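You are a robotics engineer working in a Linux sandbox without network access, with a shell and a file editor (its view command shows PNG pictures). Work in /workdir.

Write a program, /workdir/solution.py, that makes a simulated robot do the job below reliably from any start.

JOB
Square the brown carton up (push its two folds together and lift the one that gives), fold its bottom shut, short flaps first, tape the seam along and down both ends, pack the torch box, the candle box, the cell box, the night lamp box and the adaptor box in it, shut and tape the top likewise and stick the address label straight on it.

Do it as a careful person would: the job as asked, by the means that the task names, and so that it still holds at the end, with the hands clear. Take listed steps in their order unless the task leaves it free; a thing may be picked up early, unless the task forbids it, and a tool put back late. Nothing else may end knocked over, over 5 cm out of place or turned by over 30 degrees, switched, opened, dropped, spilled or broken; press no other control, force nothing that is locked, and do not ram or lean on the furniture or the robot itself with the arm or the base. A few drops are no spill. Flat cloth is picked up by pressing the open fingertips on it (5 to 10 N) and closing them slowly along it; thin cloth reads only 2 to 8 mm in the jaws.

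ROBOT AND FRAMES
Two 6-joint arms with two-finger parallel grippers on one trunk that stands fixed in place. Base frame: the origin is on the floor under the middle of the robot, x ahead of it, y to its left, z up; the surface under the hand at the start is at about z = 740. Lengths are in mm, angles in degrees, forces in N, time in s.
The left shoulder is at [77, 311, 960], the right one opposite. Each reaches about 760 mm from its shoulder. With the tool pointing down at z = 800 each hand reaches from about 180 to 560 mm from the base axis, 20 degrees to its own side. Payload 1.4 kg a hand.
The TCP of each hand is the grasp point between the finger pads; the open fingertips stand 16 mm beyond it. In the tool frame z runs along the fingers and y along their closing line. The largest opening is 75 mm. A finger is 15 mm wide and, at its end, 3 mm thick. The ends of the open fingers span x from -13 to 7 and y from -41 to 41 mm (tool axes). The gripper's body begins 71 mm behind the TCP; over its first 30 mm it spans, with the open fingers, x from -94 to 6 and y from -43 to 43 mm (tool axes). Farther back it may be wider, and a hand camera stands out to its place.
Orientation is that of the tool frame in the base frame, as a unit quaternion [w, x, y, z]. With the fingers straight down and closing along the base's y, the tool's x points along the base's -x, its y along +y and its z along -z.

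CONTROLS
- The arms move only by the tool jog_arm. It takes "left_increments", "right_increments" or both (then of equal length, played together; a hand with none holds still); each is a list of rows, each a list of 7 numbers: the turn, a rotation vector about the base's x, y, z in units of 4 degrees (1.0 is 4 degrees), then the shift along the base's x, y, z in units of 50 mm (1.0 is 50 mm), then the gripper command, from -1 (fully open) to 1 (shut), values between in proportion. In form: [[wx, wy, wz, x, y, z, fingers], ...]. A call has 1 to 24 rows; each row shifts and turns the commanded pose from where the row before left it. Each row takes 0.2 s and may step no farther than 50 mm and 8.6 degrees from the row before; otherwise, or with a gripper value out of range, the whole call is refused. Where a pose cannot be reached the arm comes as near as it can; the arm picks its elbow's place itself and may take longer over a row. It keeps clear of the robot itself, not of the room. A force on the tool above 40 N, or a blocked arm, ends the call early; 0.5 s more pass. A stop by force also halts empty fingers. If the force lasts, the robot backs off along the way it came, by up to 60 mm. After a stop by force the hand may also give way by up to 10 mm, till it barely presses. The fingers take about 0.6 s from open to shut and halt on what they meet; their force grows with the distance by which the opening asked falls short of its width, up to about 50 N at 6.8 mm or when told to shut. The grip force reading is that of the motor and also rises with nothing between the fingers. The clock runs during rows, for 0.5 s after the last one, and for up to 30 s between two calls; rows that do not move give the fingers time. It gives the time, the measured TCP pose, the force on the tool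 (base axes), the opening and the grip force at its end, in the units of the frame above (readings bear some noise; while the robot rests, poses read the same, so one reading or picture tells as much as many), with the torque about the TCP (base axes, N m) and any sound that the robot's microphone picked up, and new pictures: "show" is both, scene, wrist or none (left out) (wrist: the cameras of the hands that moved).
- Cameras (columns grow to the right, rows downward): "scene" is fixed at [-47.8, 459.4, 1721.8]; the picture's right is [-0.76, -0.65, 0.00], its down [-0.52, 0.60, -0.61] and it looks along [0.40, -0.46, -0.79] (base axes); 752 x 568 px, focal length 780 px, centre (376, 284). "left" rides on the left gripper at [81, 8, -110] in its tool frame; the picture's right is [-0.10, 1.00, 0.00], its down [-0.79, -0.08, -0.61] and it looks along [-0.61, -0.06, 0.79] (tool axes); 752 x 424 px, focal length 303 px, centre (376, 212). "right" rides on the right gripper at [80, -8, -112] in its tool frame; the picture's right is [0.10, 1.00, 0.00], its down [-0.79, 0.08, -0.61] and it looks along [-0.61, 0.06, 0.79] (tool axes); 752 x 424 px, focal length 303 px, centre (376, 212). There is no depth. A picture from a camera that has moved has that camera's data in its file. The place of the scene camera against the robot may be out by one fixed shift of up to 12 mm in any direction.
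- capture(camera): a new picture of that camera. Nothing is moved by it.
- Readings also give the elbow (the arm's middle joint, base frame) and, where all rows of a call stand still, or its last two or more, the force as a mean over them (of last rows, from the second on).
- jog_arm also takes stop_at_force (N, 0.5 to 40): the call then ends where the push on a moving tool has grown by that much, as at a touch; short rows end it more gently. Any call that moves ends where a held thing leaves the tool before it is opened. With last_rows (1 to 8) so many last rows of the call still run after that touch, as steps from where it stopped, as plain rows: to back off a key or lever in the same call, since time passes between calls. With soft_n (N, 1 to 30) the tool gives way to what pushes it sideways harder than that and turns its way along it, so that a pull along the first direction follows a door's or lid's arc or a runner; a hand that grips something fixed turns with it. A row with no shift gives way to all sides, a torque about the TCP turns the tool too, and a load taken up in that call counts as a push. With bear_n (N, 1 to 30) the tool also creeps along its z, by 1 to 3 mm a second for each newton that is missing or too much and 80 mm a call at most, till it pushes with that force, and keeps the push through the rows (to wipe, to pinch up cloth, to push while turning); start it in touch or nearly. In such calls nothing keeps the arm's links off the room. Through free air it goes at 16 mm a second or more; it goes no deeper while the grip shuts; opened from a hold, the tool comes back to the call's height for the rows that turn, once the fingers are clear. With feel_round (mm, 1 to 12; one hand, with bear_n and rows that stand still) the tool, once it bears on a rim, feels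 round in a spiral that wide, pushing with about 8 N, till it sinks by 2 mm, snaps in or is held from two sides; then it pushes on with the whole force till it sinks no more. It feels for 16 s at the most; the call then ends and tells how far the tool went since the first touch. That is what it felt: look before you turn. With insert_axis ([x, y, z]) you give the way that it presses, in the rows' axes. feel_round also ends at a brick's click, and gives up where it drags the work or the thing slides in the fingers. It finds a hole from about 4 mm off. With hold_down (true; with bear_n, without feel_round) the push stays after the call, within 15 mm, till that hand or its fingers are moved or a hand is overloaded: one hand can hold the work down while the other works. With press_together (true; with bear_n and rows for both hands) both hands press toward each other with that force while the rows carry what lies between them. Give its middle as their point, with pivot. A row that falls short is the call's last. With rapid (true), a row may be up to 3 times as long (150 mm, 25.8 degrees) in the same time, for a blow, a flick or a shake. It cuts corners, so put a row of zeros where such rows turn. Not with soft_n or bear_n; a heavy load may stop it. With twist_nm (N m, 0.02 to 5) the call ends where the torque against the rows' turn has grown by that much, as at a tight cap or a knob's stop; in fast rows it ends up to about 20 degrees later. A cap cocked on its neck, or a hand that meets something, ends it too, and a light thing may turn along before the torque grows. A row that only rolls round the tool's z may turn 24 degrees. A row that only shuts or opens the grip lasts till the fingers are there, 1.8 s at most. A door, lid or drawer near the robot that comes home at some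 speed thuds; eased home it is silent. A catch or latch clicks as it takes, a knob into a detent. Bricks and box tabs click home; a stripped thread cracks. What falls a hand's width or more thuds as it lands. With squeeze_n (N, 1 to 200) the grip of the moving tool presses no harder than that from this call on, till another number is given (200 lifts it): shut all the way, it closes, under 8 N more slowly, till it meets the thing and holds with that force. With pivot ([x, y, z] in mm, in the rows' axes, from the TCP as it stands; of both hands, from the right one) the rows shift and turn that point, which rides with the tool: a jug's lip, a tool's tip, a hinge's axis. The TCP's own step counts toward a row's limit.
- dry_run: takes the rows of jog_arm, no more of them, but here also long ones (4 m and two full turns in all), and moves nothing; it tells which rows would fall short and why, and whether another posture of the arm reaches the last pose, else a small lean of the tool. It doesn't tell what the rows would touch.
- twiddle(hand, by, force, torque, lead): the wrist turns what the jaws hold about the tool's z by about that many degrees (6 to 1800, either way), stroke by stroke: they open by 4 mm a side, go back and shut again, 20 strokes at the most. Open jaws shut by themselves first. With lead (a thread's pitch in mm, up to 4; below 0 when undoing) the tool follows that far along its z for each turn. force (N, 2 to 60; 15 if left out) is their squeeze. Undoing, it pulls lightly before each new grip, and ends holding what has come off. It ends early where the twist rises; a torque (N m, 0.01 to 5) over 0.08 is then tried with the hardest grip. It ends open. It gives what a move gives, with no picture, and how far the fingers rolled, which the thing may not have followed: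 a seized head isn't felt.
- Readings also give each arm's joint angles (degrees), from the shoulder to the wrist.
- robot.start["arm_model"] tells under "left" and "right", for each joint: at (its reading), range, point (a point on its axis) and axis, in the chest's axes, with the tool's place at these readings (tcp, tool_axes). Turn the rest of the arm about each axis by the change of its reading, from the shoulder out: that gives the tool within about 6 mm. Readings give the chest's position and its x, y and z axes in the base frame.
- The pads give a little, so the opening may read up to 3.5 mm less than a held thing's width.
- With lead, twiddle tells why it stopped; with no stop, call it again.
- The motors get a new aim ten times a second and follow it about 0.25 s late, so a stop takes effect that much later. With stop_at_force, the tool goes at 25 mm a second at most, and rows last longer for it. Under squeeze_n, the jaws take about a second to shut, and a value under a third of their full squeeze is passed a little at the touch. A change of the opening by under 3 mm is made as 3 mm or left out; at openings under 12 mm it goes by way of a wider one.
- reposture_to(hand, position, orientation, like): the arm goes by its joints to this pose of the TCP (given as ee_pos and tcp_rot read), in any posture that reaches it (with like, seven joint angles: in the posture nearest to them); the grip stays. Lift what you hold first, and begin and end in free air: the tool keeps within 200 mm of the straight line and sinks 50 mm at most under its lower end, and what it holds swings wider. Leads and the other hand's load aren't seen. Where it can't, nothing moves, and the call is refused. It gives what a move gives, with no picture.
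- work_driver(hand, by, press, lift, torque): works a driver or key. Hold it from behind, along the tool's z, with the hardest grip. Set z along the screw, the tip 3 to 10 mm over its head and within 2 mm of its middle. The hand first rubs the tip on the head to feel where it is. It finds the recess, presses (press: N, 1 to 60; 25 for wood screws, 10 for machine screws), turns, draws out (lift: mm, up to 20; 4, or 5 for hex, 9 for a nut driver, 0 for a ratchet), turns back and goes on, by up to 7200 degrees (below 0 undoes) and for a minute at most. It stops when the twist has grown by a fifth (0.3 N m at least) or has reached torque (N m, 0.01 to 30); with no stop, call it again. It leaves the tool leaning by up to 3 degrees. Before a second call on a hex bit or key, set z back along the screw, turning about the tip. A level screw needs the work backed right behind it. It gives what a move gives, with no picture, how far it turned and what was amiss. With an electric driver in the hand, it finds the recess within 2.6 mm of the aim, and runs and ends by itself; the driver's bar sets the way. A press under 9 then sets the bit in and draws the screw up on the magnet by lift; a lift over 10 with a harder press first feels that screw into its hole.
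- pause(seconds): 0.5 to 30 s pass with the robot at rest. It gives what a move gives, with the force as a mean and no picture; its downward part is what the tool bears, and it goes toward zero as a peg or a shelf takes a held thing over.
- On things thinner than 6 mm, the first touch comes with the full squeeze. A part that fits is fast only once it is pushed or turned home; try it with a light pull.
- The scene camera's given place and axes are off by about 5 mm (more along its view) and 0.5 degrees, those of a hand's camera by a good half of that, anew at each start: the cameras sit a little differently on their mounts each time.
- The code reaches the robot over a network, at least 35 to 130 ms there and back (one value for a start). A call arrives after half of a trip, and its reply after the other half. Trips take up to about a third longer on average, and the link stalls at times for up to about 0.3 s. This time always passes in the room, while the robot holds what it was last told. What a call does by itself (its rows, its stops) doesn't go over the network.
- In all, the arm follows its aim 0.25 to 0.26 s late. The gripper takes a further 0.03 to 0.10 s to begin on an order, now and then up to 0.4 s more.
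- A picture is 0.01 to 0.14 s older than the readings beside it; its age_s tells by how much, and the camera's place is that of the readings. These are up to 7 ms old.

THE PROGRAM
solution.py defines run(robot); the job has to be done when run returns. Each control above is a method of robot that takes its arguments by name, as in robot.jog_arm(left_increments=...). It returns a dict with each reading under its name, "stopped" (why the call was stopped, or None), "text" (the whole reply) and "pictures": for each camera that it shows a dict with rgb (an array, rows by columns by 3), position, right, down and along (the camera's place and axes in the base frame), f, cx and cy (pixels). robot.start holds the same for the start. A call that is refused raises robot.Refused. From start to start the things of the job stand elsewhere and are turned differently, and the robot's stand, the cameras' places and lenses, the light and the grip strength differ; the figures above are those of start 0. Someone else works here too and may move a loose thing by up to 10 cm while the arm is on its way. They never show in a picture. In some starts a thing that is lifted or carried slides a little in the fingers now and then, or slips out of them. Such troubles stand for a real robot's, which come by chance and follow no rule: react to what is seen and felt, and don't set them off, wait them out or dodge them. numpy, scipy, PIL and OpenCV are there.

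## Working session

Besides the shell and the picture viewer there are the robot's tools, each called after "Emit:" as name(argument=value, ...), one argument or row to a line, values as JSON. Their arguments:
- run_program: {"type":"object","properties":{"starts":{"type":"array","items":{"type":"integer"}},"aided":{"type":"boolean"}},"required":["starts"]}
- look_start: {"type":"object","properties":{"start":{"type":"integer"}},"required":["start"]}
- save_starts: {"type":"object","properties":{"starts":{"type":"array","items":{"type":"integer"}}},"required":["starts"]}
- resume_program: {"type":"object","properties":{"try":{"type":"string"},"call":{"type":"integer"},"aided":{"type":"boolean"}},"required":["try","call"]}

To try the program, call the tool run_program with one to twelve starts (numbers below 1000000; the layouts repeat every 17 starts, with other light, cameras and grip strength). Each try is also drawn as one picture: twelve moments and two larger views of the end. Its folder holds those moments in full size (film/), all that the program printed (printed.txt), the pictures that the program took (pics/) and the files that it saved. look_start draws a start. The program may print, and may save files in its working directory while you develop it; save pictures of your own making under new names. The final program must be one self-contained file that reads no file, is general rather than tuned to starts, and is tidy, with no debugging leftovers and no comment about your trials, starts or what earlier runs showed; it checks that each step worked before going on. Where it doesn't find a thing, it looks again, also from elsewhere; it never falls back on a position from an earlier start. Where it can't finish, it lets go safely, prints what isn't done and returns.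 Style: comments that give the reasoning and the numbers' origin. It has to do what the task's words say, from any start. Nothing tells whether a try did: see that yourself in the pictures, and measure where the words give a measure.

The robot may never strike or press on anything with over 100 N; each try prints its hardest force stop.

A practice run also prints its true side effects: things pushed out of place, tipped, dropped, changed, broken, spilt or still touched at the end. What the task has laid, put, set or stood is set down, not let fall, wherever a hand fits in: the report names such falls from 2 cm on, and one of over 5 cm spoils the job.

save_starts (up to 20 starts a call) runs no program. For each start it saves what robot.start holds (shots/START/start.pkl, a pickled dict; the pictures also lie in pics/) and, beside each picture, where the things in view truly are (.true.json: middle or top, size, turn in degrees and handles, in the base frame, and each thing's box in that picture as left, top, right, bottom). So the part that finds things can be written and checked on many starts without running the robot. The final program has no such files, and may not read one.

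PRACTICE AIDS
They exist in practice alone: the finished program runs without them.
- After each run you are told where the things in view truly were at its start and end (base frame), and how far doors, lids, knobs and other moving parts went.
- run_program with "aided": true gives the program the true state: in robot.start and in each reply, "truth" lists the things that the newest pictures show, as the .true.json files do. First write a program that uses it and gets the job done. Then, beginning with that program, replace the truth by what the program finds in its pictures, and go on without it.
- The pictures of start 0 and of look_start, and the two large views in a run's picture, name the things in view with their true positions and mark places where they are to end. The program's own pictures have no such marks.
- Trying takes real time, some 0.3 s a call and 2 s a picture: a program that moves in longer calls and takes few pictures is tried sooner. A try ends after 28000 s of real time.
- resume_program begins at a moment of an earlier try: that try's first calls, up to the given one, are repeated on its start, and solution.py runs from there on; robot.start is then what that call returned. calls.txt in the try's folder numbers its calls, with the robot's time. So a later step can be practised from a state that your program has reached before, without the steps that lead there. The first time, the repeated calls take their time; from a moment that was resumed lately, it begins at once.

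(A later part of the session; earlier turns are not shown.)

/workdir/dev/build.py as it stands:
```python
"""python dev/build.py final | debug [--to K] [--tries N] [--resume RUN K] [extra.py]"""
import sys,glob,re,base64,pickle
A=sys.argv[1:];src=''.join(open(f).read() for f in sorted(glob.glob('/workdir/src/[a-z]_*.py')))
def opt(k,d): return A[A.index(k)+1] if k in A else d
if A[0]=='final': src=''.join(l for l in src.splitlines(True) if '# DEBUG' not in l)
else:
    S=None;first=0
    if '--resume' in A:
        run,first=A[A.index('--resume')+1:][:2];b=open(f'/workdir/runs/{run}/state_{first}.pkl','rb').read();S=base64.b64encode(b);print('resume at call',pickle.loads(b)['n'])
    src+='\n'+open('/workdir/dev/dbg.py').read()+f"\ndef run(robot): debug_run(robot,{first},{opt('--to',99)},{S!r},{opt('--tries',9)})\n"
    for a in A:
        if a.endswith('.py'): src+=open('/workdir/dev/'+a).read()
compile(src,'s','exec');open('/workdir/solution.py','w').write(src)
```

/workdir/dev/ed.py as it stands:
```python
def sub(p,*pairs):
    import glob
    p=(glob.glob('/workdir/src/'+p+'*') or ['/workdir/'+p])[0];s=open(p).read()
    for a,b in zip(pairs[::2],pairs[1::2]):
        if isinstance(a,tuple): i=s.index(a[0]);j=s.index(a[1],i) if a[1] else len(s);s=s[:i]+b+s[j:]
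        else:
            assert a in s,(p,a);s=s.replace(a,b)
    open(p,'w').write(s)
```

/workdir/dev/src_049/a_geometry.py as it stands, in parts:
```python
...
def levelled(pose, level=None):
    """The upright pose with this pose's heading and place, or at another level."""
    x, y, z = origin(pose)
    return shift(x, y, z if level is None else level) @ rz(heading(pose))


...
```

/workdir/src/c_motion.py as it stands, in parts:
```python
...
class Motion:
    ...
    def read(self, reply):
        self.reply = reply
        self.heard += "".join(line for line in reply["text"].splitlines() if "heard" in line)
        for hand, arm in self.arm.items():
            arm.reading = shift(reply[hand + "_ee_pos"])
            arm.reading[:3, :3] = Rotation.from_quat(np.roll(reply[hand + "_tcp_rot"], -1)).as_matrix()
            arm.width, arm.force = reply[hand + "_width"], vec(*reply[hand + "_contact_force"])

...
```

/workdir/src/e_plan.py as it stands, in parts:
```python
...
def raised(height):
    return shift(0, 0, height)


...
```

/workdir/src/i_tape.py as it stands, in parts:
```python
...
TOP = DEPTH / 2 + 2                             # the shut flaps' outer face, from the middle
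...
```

```bash
cd /workdir && sed -n 335,420p runs/052_start36/out.txt | grep -v -E "view|why" | sed -E 's/ (lw|rw)=[0-9]+//g; s/ [a-z][bt]f=9[012]//g; s/\. / /g; s/  +/ /g' | cut -c1-170; sed -n 60,260p src/i_tape.py; cat src/k_label.py
```

```text
 (104, 12.0, 72) [94.3 6.6 14 ] 0.5 rip
 (80, 12.0, 72) [81.7 5.1 14.4] 0.5 rip
 (60, 12.0, 72) [59.6 5.1 14.4] 0.7 rip
 #626 [395, -17, 792] yaw 148.0 tilt 90
 truth tilt 91
 plan hold the carton [ 6.4 55 55 0 13.5 90 ] risk 0.36
 (20, 12.0, 62) [17.6 5 14.3] 0.5 rip, rip
 (-25, 12.0, 55) [-26 2.4 14.3] 0.2 rip
 (-60, 12.0, 55) [-59.5 1.9 14 ] 0.3 rip
 (-85, 12.0, 50) [-83.7 3.1 14.5] 0.3 rip
 (-103, 12.0, 45) [-105.1 4.2 14.4] 0.5 rip
 #636 [395, -17, 792] yaw 148.0 tilt 90
 truth tilt 91
 (-137.5, -22, 45) [-140 2.8 -23.6] -0.2 
 (-137.5, -20, 45) [-136.7 -1.2 -22.8] -0.4 
 (-125.5, -20, 45) [-121.2 -4.3 -19.9] -0.2 rip
 (-125.5, -35, 45) [-121.3 -5.2 -35.4] -0.4 rip
 (-125.5, -50, 45) [-121.7 -4.7 -49.2] -0.5 snap, rip
 #642 [395, -17, 792] yaw 148.0 tilt 90
 (-150.5, -45, 56) [-150.9 1 -43.4] 0.6 
 (-160.5, 20, 75) [-160.5 0.5 21.5] 0.7 
 (-160.5, 60, 75) [-160.4 0.3 61.3] 0.7 snap
 (-160.5, 100, 75) [-160.5 -0.3 100.7] 0.5 
 plan lay the gun down [ 312.5 -253.5 -83.4] risk 0.00
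!! TROUBLE the tape has a gap
 #657 [395, -17, 792] yaw 148.0 tilt 90
 see #666 carton 0.95 [429 49 790.] -32.0 c 92.5 [90 89 90 88.] err [ 0 0 -3.] | [395, -17, 792] yaw 148.0 tilt 90
 see #669 gun 0.98 [ 311 -253 769.] -83.8 err [ 2 -0 0.] 0.5 tilt 0
 see #672 gun 0.87 [ 310 -255 769.] -83.5 err [ 2 -2 0.] 0.8 tilt 0
 see #679 carton 0.94 [430 48 789.] -31.8 c 91.7 [90 88 90 86.] err [ 1 -0 -3.] | [395, -17, 792] yaw 148.0 tilt 90
 held gun [ 2.7 -0.1 0 ] [-0.8 1.4 -0.6] 6.7
 see #683 gun 0.69 [ 566 -38 1140.] -54.9 err [ 2 0 -0.] -7.5 tilt 89
 see #683 gun 0.67 [ 566 -39 1143.] -40.9 err [2 2 2.] 6.4 tilt 89
 (150.5, 0, 85) [152 0.6 1.7] -0.0 
 plan hold the carton [-70 0 0 -2.5 29.4 0 ] risk 0.01
 see #688 carton 0.95 [428 49 790.] -32.1 c 92.4 [90 87 90 88.] err [-1 1 -1.] | [395, -17, 792] yaw 148.0 tilt 90
 hold [-104.4 0.6 -5.2]
 #693 [395, -17, 792] yaw 148.0 tilt 90
 (137.5, -47, 85) [136.3 0 -47.3] 0.1 
 (121.5, -47, 85) [118.6 -1.7 -53.5] -0.2 rip
 (121.5, -26, 85) [118.5 -1.3 -33.5] -0.4 snap, rip
 (121.5, -5, 85) [118.9 0.2 -14.4] -0.2 
 (104, 18, 75) [107 2.8 17.8] 0.4 
 (104, 12.0, 72) [93.1 5 12.8] 0.6 rip
 (80, 12.0, 72) [84 2.1 12.9] 0.3 rip
 (60, 12.0, 72) [61 2.9 13.1] 0.4 rip
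 #702 [395, -17, 792] yaw 148.0 tilt 90
 truth tilt 90
 plan hold the carton [ 6.2 55 55 0 13.7 90 ] risk 0.39
 (20, 12.0, 62) [15.6 3.6 12.6] 0.4 rip, rip
 (-25, 12.0, 55) [-25.7 -0.8 12.6] 0.1 rip
 (-60, 12.0, 55) [-58.7 -0.3 12.4] 0.4 rip
 (-85, 12.0, 50) [-84.2 0.8 12.6] 0.3 rip
 (-103, 12.0, 45) [-103.8 1.6 12.4] 0.4 rip
 #712 [395, -17, 792] yaw 148.0 tilt 90
 truth tilt 90
 (-137.5, -22, 45) [-137 -1.4 -21.1] -0.1 
 (-137.5, -20, 45) [-137.7 -0.4 -22.6] -0.2 
 (-125.5, -20, 45) [-122.7 -4 -21.6] -0.3 rip
 (-125.5, -35, 45) [-123 -0.2 -28 ] 0.8 
 (-125.5, -50, 45) [-123 1.9 -41.6] 1.2 rip
 #718 [395, -17, 792] yaw 148.0 tilt 90
 (-150.5, -45, 56) [-151.2 2.1 -43.5] 0.7 
 (-160.5, 20, 75) [-160.1 0.5 21.3] 0.6 
 (-160.5, 60, 75) [-160.5 0.9 61.2] 0.8 snap
 (-160.5, 100, 75) [-159.7 0 99.8] 0.5 
 plan lay the gun down [ 313.8 -248.2 -83.5] risk 0.00
== 12 putting the gun back call 732 t=1140 cpu=147
 see #735 gun 0.97 [ 313 -248 769.] -83.2 err [ 2 -2 0.] 0.1 tilt 0
 see #738 gun 0.96 [ 313 -247 769.] -82.8 err [ 2 -1 0.] 0.5 tilt 0
 see #749 gun 0.96 [ 333 -374 769.] 5.9 err [2 1 0.] 0.2 tilt 0
== 13 laying the label on call 749 t=1163 cpu=148
 see #754 carton 0.93 [429 48 788.] -32.2 c 92.6 [90 88 90 88.] err [-0 -0 -4.] | [395, -17, 792] yaw 148.0 tilt 90
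 see #757 feeder 0.78 [ 652 -239 815.] -18.8 err [ 3 -2 0.] -0.5 tilt 0
 plan take the label [16.8 32.5 0.9] risk 0.25
 see #761 feeder 0.83 [ 649 -237 815.] -17.7 err [ 0 -0 0.] 0.6 tilt 0
 width 0.3
 plan press the label on [ 0 14.2 92.9] risk 0.01
    make_room(bot, room)
    return goal


def pick_gun(bot, grip):
    """Take the gun by its handle and lift it. It must have been looked at."""
    right = bot.arm["right"]
    bot.hover("right", "gun", lambda gun: raised(55) @ gun.pose @ grip)
    tool = bot.things["gun"].pose @ grip
    bot.settle({"right": tool})
    if abs(bot.fingers("right", 0) - HANDLE[1]) > 6:
        raise Trouble("the gun's handle was missed")
    bot.things["gun"].pose = tool @ shift(0, origin(inverse(tool) @ right.pose)[1], 0) @ inverse(grip)
    bot.take("right", "gun", (vec(0, 0, GUN_WEIGHT), place(inverse(grip), GUN_BALANCE)))
    bot.move({"right": raised(45) @ tool}, speed=60, learn=0.7)


def put_gun(bot, pose):
    """Lay the gun down at this pose. The table takes its weight before the fingers open."""
    right = bot.arm["right"]
    tool = pose @ inverse(right.held.pose)
    bot.travel("right", raised(45) @ tool, 150)
    bot.settle({"right": raised(12) @ tool})
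    bot.move({"right": tool}, speed=40)
    right.weight = NO_PUSH
    bot.relax("right")
    bot.move({"right": tool}, speed=40)
    bot.release("right")
    bot.move({"right": raised(65) @ tool}, speed=150)


def parking_place(bot, grips):
    """A place for the held gun, out of the carton's way, where the hand can take each of the grips."""
    blocks, gun = bot.blocks(), fill(gun_at(np.eye(4)).blocks(), 45)
    carton, label = bot.things["carton"], bot.things["feeder"].pose
    needed = [(carton.pose @ shift(30, 0, 0), vec(170, 110, 150)), (label @ shift(-80, 0, 0), vec(60, 40, 80))]

    def poses(rows):
        return shift(rows[..., 0], rows[..., 1], GUN_LEVEL) @ rz(rows[..., 2])

    def risk(rows):
        at = poses(rows)
        balls = move_balls(at, gun)
        total = nearness(gaps(balls, blocks).min(-1) - 5, 6) + 0.3 * nearness(gaps(balls, needed).min(-1), 30)
        return total + nearness(bot.table_margin(place_all(at, vec([50, 130, 235], 0, 0))), 10) + sum(
            bot.risk({"right": at @ grip}, FULL_OPENING, blocks, alone=True) for grip in grips)

    return poses(choose(risk, (240, -640, -140), (520, -150, 120), "lay the gun down", 900))


def take_gun(bot):
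    """Take the gun for work, first turning it on the table if the wrist can't turn to it."""
    gun = bot.look("gun", ["right"])
    if bot.gun_home is None or bot.risk({"right": gun.pose @ WORK_GRIP}, FULL_OPENING, bot.blocks("gun")) > 1.5:
        pick_gun(bot, PLAIN_GRIP)
        if bot.gun_home is None:
            bot.gun_home = bot.picked_from
        put_gun(bot, parking_place(bot, (PLAIN_GRIP, WORK_GRIP)))
    pick_gun(bot, WORK_GRIP)


def return_gun(bot, attempt):
    gun = bot.look("gun", ["right"])
    if bot.risk({"right": gun.pose @ PLAIN_GRIP}, FULL_OPENING, bot.blocks("gun")) > 1.5:
        pick_gun(bot, WORK_GRIP)
        put_gun(bot, parking_place(bot, (PLAIN_GRIP, WORK_GRIP)))
    pick_gun(bot, PLAIN_GRIP)
    put_gun(bot, bot.gun_home)
    bot.glance("gun", ["right", "scene"])
    if norm(place(bot.things["gun"].pose, ROLL) - place(bot.gun_home, ROLL)) > 20:
        raise Trouble("the gun is not back in its place")


class Stroke:
    """One strip of tape over the carton's upper seam. The roller lays tape only while it lies flat
    on the card, and then the tape is heard to rip off the roll. After 8 cm in the air it snaps."""

    def __init__(self, bot, tilt):
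        self.bot, self.arm, carton = bot, bot.arm["right"], bot.things["carton"]
        self.top, self.drag, self.hold = levelled(carton.pose) @ raised(TOP), 2.0, None
        self.skew, self.tilt = carton.corner - 90, tilt     # to lie flat on the end walls; on the top

    def tool(self, along, height, pitch):
        skew = np.interp(height, (-10, 10), (self.skew + np.sign(along), 0))    # a push twists it by 1 degree
        return gun_pose(self.top, along, height, pitch, skew, self.tilt) @ inverse(self.arm.held.pose)

    def gun(self):
        return inverse(self.top) @ self.arm.pose @ self.arm.held.pose

    def go(self, stages, ahead=0.0, down=0.0, learn=0.0):
        """True if tape has come off the roll."""
        poses, before = {"right": [self.tool(*stage) for stage in stages]}, len(self.bot.heard)
        pushes = {"right": (rotate(self.top, (ahead, 0, -down)), place(self.arm.held.pose, ROLLER))}
        if self.hold:   # the left hand takes half of the level push, or the carton would tip
            pose, spot = self.hold(0)
            poses["left"], pushes["left"] = [pose] * len(stages), (rotate(self.top, (-ahead / 2, 0, -HOLD)), spot)
        self.bot.move(poses, pushes, 60, learn)
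        log("   ", stages[-1], place(self.gun(), ROLLER), np.degrees(-self.gun()[2, 2]), self.bot.heard[before:].replace("heard: ", ""))  # DEBUG
        return "rip" in self.bot.heard[before:]

    def roll_wall(self, end, heights, pitch):
        """Roll along the far wall (`end` 1) or the near one (-1). False if no tape would stick."""
        square = self.skew
        for force, self.skew in ((5.5, square), (6.5, square + 3.5), (6.5, square - 3.5), (7.5, square)):
            self.go([(end * (END + 12), heights[0], pitch)], learn=1)
            if any([self.go([(end * (END - 2) - 2, height, pitch)], -end * force) for height in heights][end < 0:]):
                return True
            self.go([(end * (END + 12), heights[-1], pitch)])
        return False

    def roll_seam(self, stages):
        """Roll with 8 N, pulling harder where the unwinding tape holds the gun back."""
        for along, pitch in stages:
            self.go([(along, ROLLER_RADIUS, pitch)], -self.drag, 8)
            self.drag = np.clip(self.drag + 0.12 * (place(self.gun(), ROLLER)[0] - along), -2, 6)

    def plan_hold(self, low, high, opening, stages):
        """How the left hand bears on the top, clear of the gun at these stages.
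        A row is its place (along, across), its tilt, its turn, its lean and its roll."""
        bot, walls = self.bot, self.bot.things["carton"].folded(range(4), 90).blocks()

        def touch(row, height=0):
            attitude = self.top @ rx(-row[..., 2]) @ rz(row[..., 3]) @ ry(-row[..., 4]) @ rz(row[..., 5]) @ DOWN
            return touching(attitude, place(self.top, vec(row[..., 0], row[..., 1], height)), DOWNWARD, opening)

        def risk(rows):
            left, total = touch(rows)[0], 0.02 * ((rows[:, 2:5] / 40) ** 2).sum(-1)
            upper_arm = bot.arm["left"].balls(bot.arm["left"].joints(left)[0], opening)[..., UPPER_ARM, :]
            for tool in [self.tool(*stage) for stage in stages]:
                total = total + bot.risk({"left": left, "right": tool}, {"left": opening, "right": HANDLE[1]},
                                         bot.blocks("carton"), walls, {"right": self.arm.load})
                # The handle's tail sways by 2 cm.
                total = total + 0.5 * nearness(gap_between(upper_arm, move_balls(tool, self.arm.load)) - 5, 12)
            return total

        return partial(touch, choose(risk, low, high, "hold the carton"))

    def hold_flaps(self):
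        """The left fingers press one long flap down each, which also keeps the carton from sliding."""
        bot = self.bot
        hold = self.plan_hold((-70, 0, 0, -35, 10, 0), (-40, 0, 0, 35, 50, 0), FULL_OPENING,
                              [APPROACH[2], (60, 12, 72)])
        bot.travel("left", hold(75)[0], opening=FULL_OPENING)
        bot.confirm_carton()
        bot.settle({"left": hold(58)[0]}, 2.5)
        for height, force in ((35, 5), (18, 10), (0, HOLD)):
            bot.press("left", hold(height), force)
        log("  hold", place(inverse(self.top) @ bot.arm["left"].pose, hold(0)[1])); peek(bot)  # DEBUG
        if place(inverse(self.top) @ bot.arm["left"].pose, hold(0)[1])[2] > 12:
            raise Trouble("the flaps won't go down")
        bot.things["carton"].flaps[UPPER], self.hold = 90, hold

    def hold_aside(self):
        """Once the roller holds the flaps, the left hand moves aside to let it pass."""
        self.bot.move({"left": self.hold(30)[0]}, speed=150)
        self.hold = self.plan_hold((-20, 55, 0, 0, 0, -90), (80, 55, 55, 0, 45, 90), 0,
                                   [(60, 12, 72), (-40, 12, 55), ROUND_NEAR_EDGE[1], (-END - 12, -45, 45)])
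        self.bot.travel("left", self.hold(25)[0], opening=0)
        for force in (0, HOLD):
            self.bot.press("left", self.hold(0), force)

    def run(self):
        """True if the strip went on in one piece."""
        bot = self.bot
        bot.travel("right", self.tool(*APPROACH[0]), 150)
        bot.check_hold("right", CAMERA_ERRORS, 15)
        self.go(APPROACH[1:2], learn=0.9)
        self.hold_flaps()
        if not self.roll_wall(1, (-47, -26, -5), 85):
            raise Trouble("the tape does not stick")
        bot.heard = ""
        self.go(ROUND_FAR_EDGE)     # under load the soft wrist would shoot over the edge
        self.roll_seam(SEAM[:3])
        peek(bot); log("  truth tilt", bot.robot.T.get("red tape gun", {}).get("tilt"))  # DEBUG
        self.hold_aside()
        self.roll_seam(SEAM[3:])
        peek(bot); log("  truth tilt", bot.robot.T.get("red tape gun", {}).get("tilt"))  # DEBUG
        self.go(ROUND_NEAR_EDGE, learn=1)
        whole = self.roll_wall(-1, (-20, -35, -50), 45) and "snap" not in bot.heard
        peek(bot)  # DEBUG
        for stage in TEAR_OFF:
            self.go([stage])
        bot.move({"left": self.hold(40)[0]}, speed=150)
        return whole


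def tape_seam(bot, attempt):
    back_to_work(bot, attempt)
    take_gun(bot)
    carton = bot.things["carton"]
    bot.look("carton", ["left"], carton_freedom(3, 10), [carton.folded((LEFT, RIGHT), angle) for angle in (52, 90)])
    whole = Stroke(bot, (0, 0, 2.5, -2.5)[attempt]).run()
    bot.rest("left")
    put_gun(bot, parking_place(bot, (PLAIN_GRIP, WORK_GRIP)))
    if not whole:
        raise Trouble("the tape has a gap")


# ---------------------------------------------------------------------------------------------
# The label. It is pinched by the end that sticks out of the feeder and laid along the seam, its
# drooping far end first. The left hand dabs that end down before the right one lets go.
# ---------------------------------------------------------------------------------------------


def label_grip(row):
    """The hand on the label, 22 mm in from its end. A row is its turn, its pitch and its side."""
    return (shift(22 - LABEL[0] / 2, 0, 0) @ rz(row[..., 0]) @ ry(90 + row[..., 1])
            @ rz(90 + 180 * np.round(row[..., 2])) @ raised(-TIP))


def plan_dabs(bot, label, places, right_tools):
    """How the left hand presses on the label at these places along it, clear of the right one."""
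    def dab(row, along, height=0):
        return touching(label @ rx(-row[..., 0]) @ ry(-row[..., 1]) @ rz(row[..., 2]) @ DOWN,
                        place(label, (along, 0, height)), DOWNWARD)

    def risk(rows):
        return 0.02 * ((rows[:, :2] / 30) ** 2).sum(-1) + sum(
            bot.risk({"left": dab(rows, along)[0], "right": tool}, 0, bot.blocks("carton", "label"),
                     bot.things["carton"].blocks(), margin=5) for along in places for tool in right_tools)

    return partial(dab, choose(risk, (0, -30, -150), (50, 45, 150), "press the label on"))


def lay_label(bot, attempt):
    carton = bot.look("carton", HANDS, carton_freedom(3, 2))
    feeder = bot.look("feeder", ["right"])
    top, others = levelled(carton.pose) @ raised(TOP), bot.blocks("feeder")

    def risk(rows):
        total = 0.01 * (rows[:, 0] / 30) ** 2 + 0.03 * ((rows[:, 1] - 15) / 10) ** 2
        for at in (feeder.pose, feeder.pose @ shift(-40, 0, 0), top @ raised(20), top @ shift(-50, 0, 20)):
            total = total + bot.risk({"right": at @ label_grip(rows)}, 20, others + feeder.blocks()[1:], alone=True)
        return total

    grip = label_grip(choose(risk, (-60, 0, 0), (60, 35, 1), "take the label"))
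    bot.rest("left")
    bot.hover("right", "feeder", lambda thing: thing.pose @ shift(-45, 0, 0) @ grip, 30)
    tool = bot.things["feeder"].pose @ grip
    bot.settle({"right": bot.things["feeder"].pose @ shift(-28, 0, 0) @ grip})
    bot.settle({"right": tool})
    width = bot.fingers("right", 0)
    log("  width", width)  # DEBUG
    if width < 0.15:
        raise Trouble("the label was missed")
    bot.move({"right": raised(25) @ tool}, speed=40)
    bot.move({"right": raised(130) @ tool})
    bot.travel("right", top @ shift(15, 0, 95) @ grip, 150)
    bot.settle({"right": top @ shift(15, 0, 75) @ grip})
    bot.move({"right": [top @ shift(*step) @ grip for step in ((8, 0, 50), (0, 0, 30), (-4, 0, 20))]}, speed=40)
    drawn_back = top @ shift(-50, 0, 20) @ grip
    dab = plan_dabs(bot, top, [25], [bot.arm["right"].pose, drawn_back])
    bot.travel("left", dab(25, 35)[0], opening=0)
    for force in (0, 6):
        bot.press("left", dab(25), force)
    bot.fingers("right", 16)
    bot.move({"right": drawn_back}, speed=30)
    peek(bot, "left", "right")  # DEBUG
    bot.move({"left": dab(25, 50)[0]}, speed=150)
    bot.things["label"] = label_at(top @ raised(2))


def press_label(bot, attempt):
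    bot.rest(*HANDS)
    dab, places = plan_dabs(bot, bot.things["label"].pose, (-47, 47), [bot.arm["right"].pose]), (47, 0, -25, -47)
    bot.travel("left", dab(places[0], 35)[0], opening=0)
    for last, along in zip(places[:1] + places, places):
        bot.move({"left": [dab(last, 18)[0], dab(along, 18)[0], dab(along)[0]]})
        bot.press("left", dab(along), 6)
    bot.move({"left": dab(places[-1], 50)[0]}, speed=150)
    label, carton = bot.look("label", ["left"]), bot.look("carton", ["left"], carton_freedom(1, 1))
    log("  label at", origin(inverse(carton.pose) @ label.pose), heading(inverse(carton.pose) @ label.pose))  # DEBUG
    if abs(wrap(heading(label.pose) - heading(carton.pose), 180)) > 8:
        raise Trouble("the label sits askew")
```

```bash
cd /workdir; tail -8 runs/052_start36/out.txt | cut -c1-160; grep -h -E "^ +\(-125.5|^ +\(-150.5|^ +\(-160.5" runs/05[0-2]*/out.txt runs/049*/out.txt | sed -E 's/  +/ /g; s/\(-1[256][05].5, //' | awk '{printf "%s |", $0} /100, 75/{print ""}' | sed -E 's/\[[^]]* (-?[0-9.]+) ?\]/\1/g' | cut -c1-220
```

```text
  view left 0.25 [-127.4  130.9  197.6] [15. 21. 89. 62. 87. 25.]
   see #793 label 0.90 [425.  47. 843.] -32.9 err [ 1.  1. -2.] 0.4 tilt 0
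  view left 0.96 [-193.9  174.6  307. ] [ 47.  -1. 106.  52. 131. -18.]
   see #796 carton 0.90 [429.  49. 789.] -32.2 c 92.1 [90. 88. 90. 88.] err [-1.  1. -3.] | [395, -17, 792] yaw 148.0 tilt 90 bbf=90 btf=90 fbf=90 ftf=90 lbf=90
  label at [-2.5 -3.1 54.3] -0.8
== end call 796 t=1233 cpu=151
   #798 [395, -17, 792] yaw 148.0 tilt 90 bbf=90 btf=90 fbf=90 ftf=90 lbf=90 ltf=90 lw=87 rbf=90 rtf=90 rw=87
END all done
 -20, 45) -17.3 0.2 rip | -35, 45) -28.4 0.7  | -50, 45) -46.3 0.4 rip | -45, 56) -41.6 0.9  | 20, 75) 23.9 1.1  | 60, 75) 63.8 1.1 snap | 100, 75) 106.7 1.6  |
 -20, 45) -15. 0.1 rip | -35, 45) -31. -0.1  | -50, 45) -46.6 -0.2  | -20, 45) -14.9 -0.1  | -35, 45) -26.7 0.6 rip | -50, 45) -41.1 0.7 rip | -45, 56) -48.1 -0.5  | 20, 75) 17.7 -0.1  | 60, 75) 56.1 -0.2 snap | 100, 75)
 -20, 45) -19. -0.5 rip | -35, 45) -30. 0.1  | -50, 45) -45.4 0.4 rip | -45, 56) -46.3 -0.2  | 20, 75) 21.6 0.2  | 60, 75) 60.5 0.1 snap | 100, 75) 100.3 0.1  |
 -20, 45) -18. -0.0 rip | -35, 45) -27. 0.5  | -50, 45) -40.4 1.1 rip | -45, 56) -42.8 0.6  | 20, 75) 21.8 0.5  | 60, 75) 62.7 0.6 snap | 100, 75) 101.8 0.6  |
 -20, 45) -18.2 0.0 rip | -35, 45) -29.8 0.1  | -50, 45) -49.4 -0.2 rip | -45, 56) -45.8 0.1  | 20, 75) 21.4 0.5  | 60, 75) 59.6 0.3 snap | 100, 75) 104.4 0.8  |
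 -20, 45) -19.9 -0.2 rip | -35, 45) -35.4 -0.4 rip | -50, 45) -49.2 -0.5 snap, rip | -45, 56) -43.4 0.6  | 20, 75) 21.5 0.7  | 60, 75) 61.3 0.7 snap | 100, 75) 100.7 0.5  |
 -20, 45) -21.6 -0.3 rip | -35, 45) -28. 0.8  | -50, 45) -41.6 1.2 rip | -45, 56) -43.5 0.7  | 20, 75) 21.3 0.6  | 60, 75) 61.2 0.8 snap | 100, 75) 99.8 0.5  |
 -20, 45) -19.3 -0.1 rip | -35, 45) -30.7 0.4 rip | -50, 45) -47.4 0.1  | -45, 56) -43.1 0.3  | 20, 75) 22.8 0.4  | 60, 75) 62. 0.4 snap | 100, 75) 103.4 0.8  |
 -20, 45) -1. 2.8  | -35, 45) -1.7 4.2  | -50, 45) -2.2 6.4  | -20, 45) -3.6 1.6  | -35, 45) -4.4 3.0  | -50, 45) -4.7 5.3  | -20, 45) -4.6 1.8  | -35, 45) -5.6 3.3  | -50, 45) -7.6 5.2  | -20, 45) -5.7 1.9  | -35, 45) -
 -20, 45) -19.3 2.6 rip | -35, 45) -26.7 3.6  | -50, 45) -48.5 2.6 rip | -45, 56) -43. 2.4  | 20, 75) 23.6 2.8  | 60, 75) 63. 2.8 snap | 100, 75) 103.3 2.7  |
```

```bash
cd /workdir && cat > /tmp/e.py <<'E'
exec(open('/workdir/dev/ed.py').read())
sub('i_','''        return "rip" in self.bot.heard[before:]
''','''        self.torn |= "snap" in self.bot.heard[before:] and stages[-1][1] > -25     # lower down, it is long enough
        return "rip" in self.bot.heard[before:]
''','''self.top, self.drag, self.hold = levelled(carton.pose) @ raised(TOP), 2.0, None''',
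'''self.top, self.drag, self.hold, self.torn = levelled(carton.pose) @ raised(TOP), 2.0, None, False''',
'''        bot.heard = ""
''','''        self.torn = False
''','''and "snap" not in bot.heard''','''and not self.torn''','''stages[-1][1] > -25''','''stages[-1][1] > -40''')
E
python /tmp/e.py; python dev/build.py debug
```

```text
(no output)
```

Emit:
run_program(
  starts=[52,58,67,54,55,57],
  aided=true,
)

```text
start 52: the program ran to its end; ended at 563 s after 302 calls; force stops 0; side effects: parcel back bottom is still touched; picture: runs/053_start52/film.png
truly, at the start (base frame, mm): brown carton middle [285.0, -4.0, 742.0], turned -91.0 degrees; torch box middle [236.0, 354.0, 759.0], turned -23.0 degrees; brown carton inside top [241.0, -3.0, 818.0], turned -91.0 degrees; candle box middle [294.0, 196.0, 755.0], turned -8.0 degrees; cell box middle [460.0, 220.0, 752.0], turned -161.0 degrees; night lamp box middle [463.0, 332.0, 760.0], turned -158.0 degrees; adaptor box middle [513.0, 43.0, 760.0], turned 20.0 degrees; address label middle [503.0, -177.0, 815.0], turned -105.0 degrees; brown carton left wall middle [286.0, 31.0, 748.0], turned to 2.0 degrees (shut 90.0, open 0.0); brown carton front bottom flap middle [196.0, -3.0, 742.0], turned to 0.0 degrees (shut 90.0, open 0.0); brown carton left bottom flap middle [201.0, 32.0, 748.0], turned to 0.0 degrees (shut 90.0, open 0.0); brown carton back wall middle [283.0, -154.0, 751.0], turned to 178.0 degrees (shut 90.0, open 0.0); brown carton front top flap middle [374.0, -5.0, 742.0], turned to 0.0 degrees (shut 90.0, open 0.0); brown carton left top flap middle [371.0, 30.0, 748.0], turned to 0.0 degrees (shut 90.0, open 0.0); brown carton back bottom flap middle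 [194.0, -153.0, 751.0], turned to 0.0 degrees (shut 90.0, open 0.0); brown carton back top flap middle [372.0, -155.0, 751.0], turned to 0.0 degrees (shut 90.0, open 0.0)
truly, at the end (base frame, mm): brown carton middle [415.0, -157.0, 964.0], turned -152.0 degrees; torch box middle [236.0, 354.0, 759.0], turned -23.0 degrees; brown carton inside top [418.0, -221.0, 1025.0], turned -152.0 degrees; candle box middle [240.0, -145.0, 755.0], turned -85.0 degrees; cell box middle [573.0, 356.0, 752.0], turned -130.0 degrees; night lamp box middle [489.0, 390.0, 760.0], turned 179.0 degrees; adaptor box middle [571.0, 238.0, 760.0], turned 60.0 degrees; address label middle [503.0, -177.0, 815.0], turned -105.0 degrees; brown carton back bottom flap middle [391.0, -309.0, 1069.0], turned to -18.6 degrees (shut 90.0, open 0.0); brown carton right bottom flap middle [290.0, -270.0, 1006.0], turned to -0.6 degrees (shut 90.0, open 0.0); brown carton back wall middle [429.0, -307.0, 990.0], turned to 106.4 degrees (shut 90.0, open 0.0); brown carton right wall middle [331.0, -279.0, 933.0], turned to 73.6 degrees (shut 90.0, open 0.0); brown carton front bottom flap middle [372.0, -148.0, 1042.0], turned to 1.2 degrees (shut 90.0, open 0.0); brown carton left bottom flap middle [472.0, -176.0, 1096.0], turned to 0.3 degrees (shut 90.0, open 0.0); brown carton back top flap middle [472.0, -318.0, 913.0], turned to -1.3 degrees (shut 90.0, open 0.0); brown carton right top flap middle [372.0, -288.0, 859.0], turned to 1.4 degrees (shut 90.0, open 0.0)
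truly, parts that move: brown carton left wall turns from 90 (shut) to 0 (open) degrees: 2 at the start, 2 to 114.6 on the way, 73.6 at the end; brown carton front bottom flap turns from 90 (shut) to 0 (open) degrees: 0 at the start, -0.6 to 1.6 on the way, 1.2 at the end; brown carton left bottom flap turns from 90 (shut) to 0 (open) degrees: 0 at the start, 0 to 1.4 on the way, 0.3 at the end; brown carton back wall turns from 90 (shut) to 0 (open) degrees: 178 at the start, 45 to 178 on the way, 106.4 at the end; brown carton front top flap turns from 90 (shut) to 0 (open) degrees: 0 at the start, 0 to 29.1 on the way, 10 at the end; brown carton left top flap turns from 90 (shut) to 0 (open) degrees: 0 at the start, -7.2 to 0 on the way, -1.5 at the end; brown carton back bottom flap turns from 90 (shut) to 0 (open) degrees: 0 at the start, -18.6 to 11.7 on the way, -18.6 at the end; brown carton back top flap turns from 90 (shut) to 0 (open) degrees: 0 at the start, -4.3 to 1.4 on the way, -1.3 at the end

start 58: the program ran to its end; ended at 209 s after 124 calls; force stops 0; side effects: parcel candles was dropped, not set down; candle box was let fall 6 cm into its place; picture: runs/053_start58/film.png
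truly, at the start (base frame, mm): brown carton middle [459.0, -157.0, 742.0], turned -89.0 degrees; torch box middle [555.0, 4.0, 759.0], turned -3.0 degrees; brown carton inside top [414.0, -158.0, 818.0], turned -89.0 degrees; candle box middle [373.0, 42.0, 755.0], turned 155.0 degrees; cell box middle [548.0, 123.0, 752.0], turned 152.0 degrees; night lamp box middle [455.0, 157.0, 760.0], turned -102.0 degrees; adaptor box middle [703.0, 127.0, 760.0], turned -91.0 degrees; address label middle [688.0, -383.0, 815.0], turned -102.0 degrees; lantern hood middle [505.0, 480.0, 874.0], turned -90.0 degrees; leaking battery middle [425.0, 330.0, 771.0], turned -90.0 degrees; lantern globe middle [505.0, 480.0, 834.0], turned -90.0 degrees; reflector middle [505.0, 480.0, 820.0], turned -90.0 degrees; lamp unit middle [505.0, 480.0, 821.0], turned -90.0 degrees; screw collar middle [505.0, 480.0, 797.0], turned -90.0 degrees; lantern base middle [505.0, 480.0, 766.0], turned -90.0 degrees; brown carton right bottom flap middle [376.0, -343.0, 744.0], turned to -0.0 degrees (shut 90.0, open 0.0)
truly, at the end (base frame, mm): torch box middle [350.0, 168.0, 759.0], turned 33.0 degrees; brown carton inside top [415.0, -158.0, 818.0], turned -89.0 degrees; candle box middle [440.0, -20.0, 759.0], turned 161.0 degrees; cell box middle [548.0, 123.0, 752.0], turned 152.0 degrees; night lamp box middle [455.0, 157.0, 760.0], turned -102.0 degrees; adaptor box middle [703.0, 127.0, 760.0], turned -91.0 degrees; address label middle [688.0, -383.0, 815.0], turned -102.0 degrees; lantern hood middle [505.0, 480.0, 874.0], turned -90.0 degrees; leaking battery middle [425.0, 330.0, 771.0], turned -90.0 degrees; lantern globe middle [505.0, 480.0, 834.0], turned -90.0 degrees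; brown carton back bottom flap middle [372.0, -308.0, 751.0], turned to 0.0 degrees (shut 90.0, open 0.0); reflector middle [505.0, 480.0, 820.0], turned -90.0 degrees; lamp unit middle [505.0, 480.0, 821.0], turned -90.0 degrees; brown carton back wall middle [461.0, -307.0, 751.0], turned to 178.0 degrees (shut 90.0, open 0.0); screw collar middle [505.0, 480.0, 797.0], turned -90.0 degrees; brown carton front bottom flap middle [370.0, -158.0, 742.0], turned to 0.0 degrees (shut 90.0, open 0.0)
truly, parts that move: brown carton right bottom flap turns from 90 (shut) to 0 (open) degrees: -0 at the start, -0 to -0 on the way, -0 at the end; brown carton back bottom flap turns from 90 (shut) to 0 (open) degrees: 0 at the start, 0 to 0 on the way, 0 at the end; brown carton back wall turns from 90 (shut) to 0 (open) degrees: 178 at the start, 178 to 178 on the way, 178 at the end; brown carton front bottom flap turns from 90 (shut) to 0 (open) degrees: 0 at the start, 0 to 0 on the way, 0 at the end; brown carton back top flap turns from 90 (shut) to 0 (open) degrees: 0 at the start, 0 to 0 on the way, 0 at the end; brown carton left bottom flap turns from 90 (shut) to 0 (open) degrees: 0 at the start, 0 to 0 on the way, -0 at the end; brown carton left wall turns from 90 (shut) to 0 (open) degrees: 2 at the start, 2 to 2 on the way, 2 at the end; brown carton left top flap turns from 90 (shut) to 0 (open) degrees: 0 at the start, 0 to 0 on the way, -0 at the end

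start 67: the program ran to its end; ended at 571 s after 377 calls; force stops 0; side effects: none; picture: runs/053_start67/film.png
truly, at the start (base frame, mm): brown carton middle [510.0, -115.0, 742.0], turned -90.0 degrees; torch box middle [398.0, 259.0, 759.0], turned 34.0 degrees; brown carton inside top [465.0, -115.0, 818.0], turned -90.0 degrees; candle box middle [586.0, 135.0, 755.0], turned -74.0 degrees; cell box middle [710.0, 148.0, 752.0], turned -31.0 degrees; night lamp box middle [556.0, 259.0, 760.0], turned 3.0 degrees; adaptor box middle [691.0, -37.0, 760.0], turned -101.0 degrees; address label middle [730.0, -360.0, 815.0], turned -90.0 degrees; brown carton front bottom flap middle [421.0, -115.0, 742.0], turned to 0.0 degrees (shut 90.0, open 0.0); brown carton left bottom flap middle [425.0, -80.0, 748.0], turned to 0.0 degrees (shut 90.0, open 0.0); brown carton back bottom flap middle [421.0, -265.0, 751.0], turned to 0.0 degrees (shut 90.0, open 0.0); brown carton left wall middle [510.0, -80.0, 748.0], turned to 2.0 degrees (shut 90.0, open 0.0); brown carton back wall middle [510.0, -265.0, 751.0], turned to 178.0 degrees (shut 90.0, open 0.0); leaking battery middle [475.0, 380.0, 771.0], turned -90.0 degrees; lantern hood middle [555.0, 530.0, 874.0], turned -90.0 degrees; lantern globe middle [555.0, 530.0, 834.0], turned -90.0 degrees
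truly, at the end (base frame, mm): brown carton middle [406.0, -69.0, 866.0], turned -40.0 degrees; torch box middle [398.0, 259.0, 759.0], turned 34.0 degrees; brown carton inside top [455.0, -10.0, 911.0], turned -40.0 degrees; candle box middle [586.0, 135.0, 755.0], turned -74.0 degrees; cell box middle [710.0, 148.0, 752.0], turned -31.0 degrees; night lamp box middle [556.0, 259.0, 760.0], turned 3.0 degrees; adaptor box middle [691.0, -37.0, 760.0], turned -101.0 degrees; address label middle [730.0, -360.0, 815.0], turned -90.0 degrees; leaking battery middle [475.0, 380.0, 771.0], turned -90.0 degrees; brown carton left wall middle [370.0, 61.0, 866.0], turned to 89.3 degrees (shut 90.0, open 0.0); brown carton left bottom flap middle [399.0, 37.0, 912.0], turned to 91.3 degrees (shut 90.0, open 0.0); brown carton front bottom flap middle [431.0, -39.0, 917.0], turned to 90.4 degrees (shut 90.0, open 0.0); lantern hood middle [555.0, 530.0, 874.0], turned -90.0 degrees; brown carton right bottom flap middle [513.0, -57.0, 912.0], turned to 91.6 degrees (shut 90.0, open 0.0); red tape gun middle [556.0, -405.0, 789.0], turned -76.0 degrees; lantern globe middle [555.0, 530.0, 834.0], turned -90.0 degrees
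truly, parts that move: brown carton front bottom flap turns from 90 (shut) to 0 (open) degrees: 0 at the start, -1.2 to 90.5 on the way, 90.4 at the end; brown carton left bottom flap turns from 90 (shut) to 0 (open) degrees: 0 at the start, 0 to 149.6 on the way, 91.3 at the end; brown carton back bottom flap turns from 90 (shut) to 0 (open) degrees: 0 at the start, -6.1 to 90.5 on the way, 90.4 at the end; brown carton left wall turns from 90 (shut) to 0 (open) degrees: 2 at the start, 2 to 135 on the way, 89.3 at the end; brown carton back wall turns from 90 (shut) to 0 (open) degrees: 178 at the start, 45 to 178 on the way, 90.7 at the end; brown carton front top flap turns from 90 (shut) to 0 (open) degrees: 0 at the start, -2.5 to 1 on the way, -0.8 at the end; brown carton left top flap turns from 90 (shut) to 0 (open) degrees: 0 at the start, 0 to 0 on the way, 0 at the end; brown carton back top flap turns from 90 (shut) to 0 (open) degrees: 0 at the start, 0 to 5.2 on the way, 2.1 at the end

start 54: the program ran to its end; ended at 1297 s after 849 calls; force stops 0; side effects: none; picture: runs/053_start54/film.png
truly, at the start (base frame, mm): brown carton middle [467.0, -10.0, 742.0], turned -82.0 degrees; torch box middle [336.0, 297.0, 759.0], turned 4.0 degrees; brown carton inside top [423.0, -17.0, 818.0], turned -82.0 degrees; candle box middle [330.0, 175.0, 755.0], turned -66.0 degrees; cell box middle [512.0, 279.0, 752.0], turned -51.0 degrees; night lamp box middle [647.0, 275.0, 760.0], turned 104.0 degrees; adaptor box middle [643.0, 173.0, 760.0], turned 120.0 degrees; address label middle [659.0, -273.0, 815.0], turned -104.0 degrees; brown carton left bottom flap middle [378.0, 12.0, 748.0], turned to 0.0 degrees (shut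 90.0, open 0.0); brown carton left wall middle [462.0, 25.0, 748.0], turned to 2.0 degrees (shut 90.0, open 0.0); brown carton front bottom flap middle [379.0, -23.0, 742.0], turned to 0.0 degrees (shut 90.0, open 0.0); brown carton back bottom flap middle [401.0, -171.0, 751.0], turned to 0.0 degrees (shut 90.0, open 0.0); leaking battery middle [375.0, 480.0, 771.0], turned -90.0 degrees; brown carton left top flap middle [546.0, 37.0, 748.0], turned to 0.0 degrees (shut 90.0, open 0.0); brown carton right bottom flap middle [410.0, -206.0, 744.0], turned to -0.0 degrees (shut 90.0, open 0.0); scrap tray middle [525.0, 465.0, 755.0], turned -93.0 degrees
truly, at the end (base frame, mm): brown carton middle [399.0, 4.0, 792.0], turned 151.0 degrees; address label middle [432.0, 76.0, 846.0], turned -119.0 degrees; brown carton right top flap middle [370.0, 110.0, 839.0], turned to 90.0 degrees (shut 90.0, open 0.0); red tape gun middle [425.0, -436.0, 769.0], turned 13.0 degrees; leaking battery middle [375.0, 480.0, 771.0], turned -90.0 degrees; brown carton back top flap middle [450.0, 108.0, 843.0], turned to 90.3 degrees (shut 90.0, open 0.0); brown carton right wall middle [336.0, 127.0, 792.0], turned to 87.4 degrees (shut 90.0, open 0.0); lantern hood middle [455.0, 630.0, 874.0], turned -90.0 degrees; brown carton back wall middle [468.0, 142.0, 792.0], turned to 92.6 degrees (shut 90.0, open 0.0); brown carton front top flap middle [418.0, 38.0, 843.0], turned to 90.2 degrees (shut 90.0, open 0.0); lantern globe middle [455.0, 630.0, 834.0], turned -90.0 degrees; reflector middle [455.0, 630.0, 820.0], turned -90.0 degrees; scrap tray middle [525.0, 465.0, 755.0], turned -93.0 degrees; lamp unit middle [455.0, 630.0, 821.0], turned -90.0 degrees; screw collar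 middle [455.0, 630.0, 797.0], turned -90.0 degrees; brown carton left top flap middle [497.0, 36.0, 839.0], turned to 90.0 degrees (shut 90.0, open 0.0)
truly, parts that move: brown carton left bottom flap turns from 90 (shut) to 0 (open) degrees: 0 at the start, 0 to 147.9 on the way, 89.7 at the end; brown carton left wall turns from 90 (shut) to 0 (open) degrees: 2 at the start, 2 to 99.4 on the way, 87.4 at the end; brown carton front bottom flap turns from 90 (shut) to 0 (open) degrees: 0 at the start, -2.3 to 90.3 on the way, 90 at the end; brown carton back bottom flap turns from 90 (shut) to 0 (open) degrees: 0 at the start, -8.3 to 90.4 on the way, 90.2 at the end; brown carton left top flap turns from 90 (shut) to 0 (open) degrees: 0 at the start, -2.5 to 100.7 on the way, 90 at the end; brown carton right bottom flap turns from 90 (shut) to 0 (open) degrees: -0 at the start, -0 to 150.1 on the way, 89.7 at the end; brown carton back wall turns from 90 (shut) to 0 (open) degrees: 178 at the start, 45 to 178 on the way, 92.6 at the end; brown carton right wall turns from 90 (shut) to 0 (open) degrees: 2 at the start, 2 to 135 on the way, 87.4 at the end

start 55: the program ran to its end; ended at 480 s after 276 calls; force stops 0; side effects: parcel back bottom is still touched; picture: runs/053_start55/film.png
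truly, at the start (base frame, mm): brown carton middle [379.0, 41.0, 742.0], turned -103.0 degrees; torch box middle [344.0, 352.0, 759.0], turned -49.0 degrees; brown carton inside top [335.0, 51.0, 818.0], turned -103.0 degrees; candle box middle [366.0, 217.0, 755.0], turned -7.0 degrees; cell box middle [452.0, 317.0, 752.0], turned 84.0 degrees; night lamp box middle [585.0, 126.0, 760.0], turned -53.0 degrees; adaptor box middle [523.0, 226.0, 760.0], turned -73.0 degrees; address label middle [538.0, -218.0, 815.0], turned -102.0 degrees; brown carton back bottom flap middle [259.0, -86.0, 751.0], turned to 0.0 degrees (shut 90.0, open 0.0); brown carton back wall middle [346.0, -105.0, 751.0], turned to 178.0 degrees (shut 90.0, open 0.0); brown carton front bottom flap middle [292.0, 61.0, 742.0], turned to 0.0 degrees (shut 90.0, open 0.0); brown carton left bottom flap middle [303.0, 94.0, 748.0], turned to 0.0 degrees (shut 90.0, open 0.0); brown carton back top flap middle [433.0, -124.0, 751.0], turned to 0.0 degrees (shut 90.0, open 0.0); brown carton left wall middle [386.0, 76.0, 748.0], turned to 2.0 degrees (shut 90.0, open 0.0); brown carton front top flap middle [465.0, 22.0, 742.0], turned to 0.0 degrees (shut 90.0, open 0.0); brown carton left top flap middle [469.0, 57.0, 748.0], turned to 0.0 degrees (shut 90.0, open 0.0)
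truly, at the end (base frame, mm): brown carton middle [347.0, -236.0, 888.0], turned -150.0 degrees; torch box middle [344.0, 352.0, 759.0], turned -49.0 degrees; brown carton inside top [376.0, -259.0, 969.0], turned -150.0 degrees; candle box middle [235.0, 211.0, 755.0], turned -99.0 degrees; cell box middle [573.0, 316.0, 752.0], turned 40.0 degrees; night lamp box middle [289.0, 312.0, 760.0], turned 60.0 degrees; adaptor box middle [619.0, 49.0, 760.0], turned -64.0 degrees; address label middle [538.0, -218.0, 815.0], turned -102.0 degrees; brown carton back bottom flap middle [394.0, -314.0, 1061.0], turned to -39.4 degrees (shut 90.0, open 0.0); brown carton back wall middle [397.0, -346.0, 983.0], turned to 100.3 degrees (shut 90.0, open 0.0); brown carton right bottom flap middle [260.0, -296.0, 1021.0], turned to -1.0 degrees (shut 90.0, open 0.0); brown carton back top flap middle [414.0, -399.0, 914.0], turned to -1.3 degrees (shut 90.0, open 0.0); brown carton front bottom flap middle [330.0, -183.0, 957.0], turned to -0.9 degrees (shut 90.0, open 0.0); brown carton left bottom flap middle [452.0, -186.0, 984.0], turned to -0.2 degrees (shut 90.0, open 0.0); brown carton left wall middle [468.0, -237.0, 917.0], turned to 79.7 degrees (shut 90.0, open 0.0); brown carton front top flap middle [363.0, -289.0, 819.0], turned to -0.0 degrees (shut 90.0, open 0.0)
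truly, parts that move: brown carton back bottom flap turns from 90 (shut) to 0 (open) degrees: 0 at the start, -74.5 to 2.5 on the way, -39.4 at the end; brown carton back wall turns from 90 (shut) to 0 (open) degrees: 178 at the start, 45 to 178 on the way, 100.3 at the end; brown carton front bottom flap turns from 90 (shut) to 0 (open) degrees: 0 at the start, -0.9 to 6.3 on the way, -0.9 at the end; brown carton left bottom flap turns from 90 (shut) to 0 (open) degrees: 0 at the start, -0.2 to 0.6 on the way, -0.2 at the end; brown carton back top flap turns from 90 (shut) to 0 (open) degrees: 0 at the start, -1.4 to 0 on the way, -1.3 at the end; brown carton left wall turns from 90 (shut) to 0 (open) degrees: 2 at the start, 2 to 135 on the way, 79.7 at the end; brown carton front top flap turns from 90 (shut) to 0 (open) degrees: 0 at the start, -1.2 to 2.1 on the way, -0 at the end; brown carton left top flap turns from 90 (shut) to 0 (open) degrees: 0 at the start, 0 to 1.4 on the way, 1.4 at the end

start 57: the program ran to its end; ended at 1274 s after 815 calls; force stops 0; side effects: none; picture: runs/053_start57/film.png
truly, at the start (base frame, mm): brown carton middle [321.0, -77.0, 742.0], turned -100.0 degrees; torch box middle [348.0, 267.0, 759.0], turned 23.0 degrees; brown carton inside top [277.0, -70.0, 818.0], turned -100.0 degrees; candle box middle [276.0, 131.0, 755.0], turned 118.0 degrees; cell box middle [535.0, 255.0, 752.0], turned 121.0 degrees; night lamp box middle [479.0, 121.0, 760.0], turned 17.0 degrees; adaptor box middle [550.0, -137.0, 760.0], turned 76.0 degrees; address label middle [560.0, -283.0, 815.0], turned -107.0 degrees; red tape gun middle [429.0, -466.0, 769.0], turned -6.0 degrees; leaking battery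 middle [325.0, 430.0, 771.0], turned -90.0 degrees; brown carton left wall middle [327.0, -43.0, 748.0], turned to 2.0 degrees (shut 90.0, open 0.0); brown carton left bottom flap middle [243.0, -28.0, 748.0], turned to 0.0 degrees (shut 90.0, open 0.0); brown carton left top flap middle [410.0, -57.0, 748.0], turned to 0.0 degrees (shut 90.0, open 0.0); scrap tray middle [475.0, 415.0, 755.0], turned -93.0 degrees; brown carton right top flap middle [374.0, -274.0, 744.0], turned to -0.0 degrees (shut 90.0, open 0.0); brown carton right wall middle [290.0, -260.0, 744.0], turned to 2.0 degrees (shut 90.0, open 0.0)
truly, at the end (base frame, mm): brown carton middle [380.0, -53.0, 792.0], turned 147.0 degrees; address label middle [416.0, 12.0, 845.0], turned -122.0 degrees; lantern hood middle [405.0, 580.0, 874.0], turned -90.0 degrees; leaking battery middle [325.0, 430.0, 771.0], turned -90.0 degrees; lantern globe middle [405.0, 580.0, 834.0], turned -90.0 degrees; reflector middle [405.0, 580.0, 820.0], turned -90.0 degrees; lamp unit middle [405.0, 580.0, 821.0], turned -90.0 degrees; red tape gun middle [430.0, -465.0, 769.0], turned -6.0 degrees; scrap tray middle [475.0, 415.0, 755.0], turned -93.0 degrees; brown carton right top flap middle [359.0, 53.0, 839.0], turned to 90.0 degrees (shut 90.0, open 0.0); screw collar middle [405.0, 580.0, 797.0], turned -90.0 degrees; brown carton back top flap middle [439.0, 46.0, 843.0], turned to 90.3 degrees (shut 90.0, open 0.0); brown carton right wall middle [326.0, 73.0, 792.0], turned to 88.3 degrees (shut 90.0, open 0.0); brown carton back wall middle [460.0, 78.0, 792.0], turned to 91.7 degrees (shut 90.0, open 0.0); lantern base middle [405.0, 580.0, 766.0], turned -90.0 degrees; label feeder middle [585.0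, -291.0, 777.0], turned -107.0 degrees
truly, parts that move: brown carton left wall turns from 90 (shut) to 0 (open) degrees: 2 at the start, 2 to 95.7 on the way, 88.3 at the end; brown carton left bottom flap turns from 90 (shut) to 0 (open) degrees: 0 at the start, 0 to 149.7 on the way, 89.7 at the end; brown carton left top flap turns from 90 (shut) to 0 (open) degrees: 0 at the start, -3 to 105.8 on the way, 90 at the end; brown carton right top flap turns from 90 (shut) to 0 (open) degrees: -0 at the start, -0 to 145.6 on the way, 90 at the end; brown carton right wall turns from 90 (shut) to 0 (open) degrees: 2 at the start, 2 to 134.9 on the way, 88.3 at the end; brown carton back top flap turns from 90 (shut) to 0 (open) degrees: 0 at the start, -5.1 to 90.4 on the way, 90.3 at the end; brown carton back wall turns from 90 (shut) to 0 (open) degrees: 178 at the start, 45.1 to 178 on the way, 91.7 at the end; brown carton back bottom flap turns from 90 (shut) to 0 (open) degrees: 0 at the start, -8.9 to 90.4 on the way, 90 at the end
```

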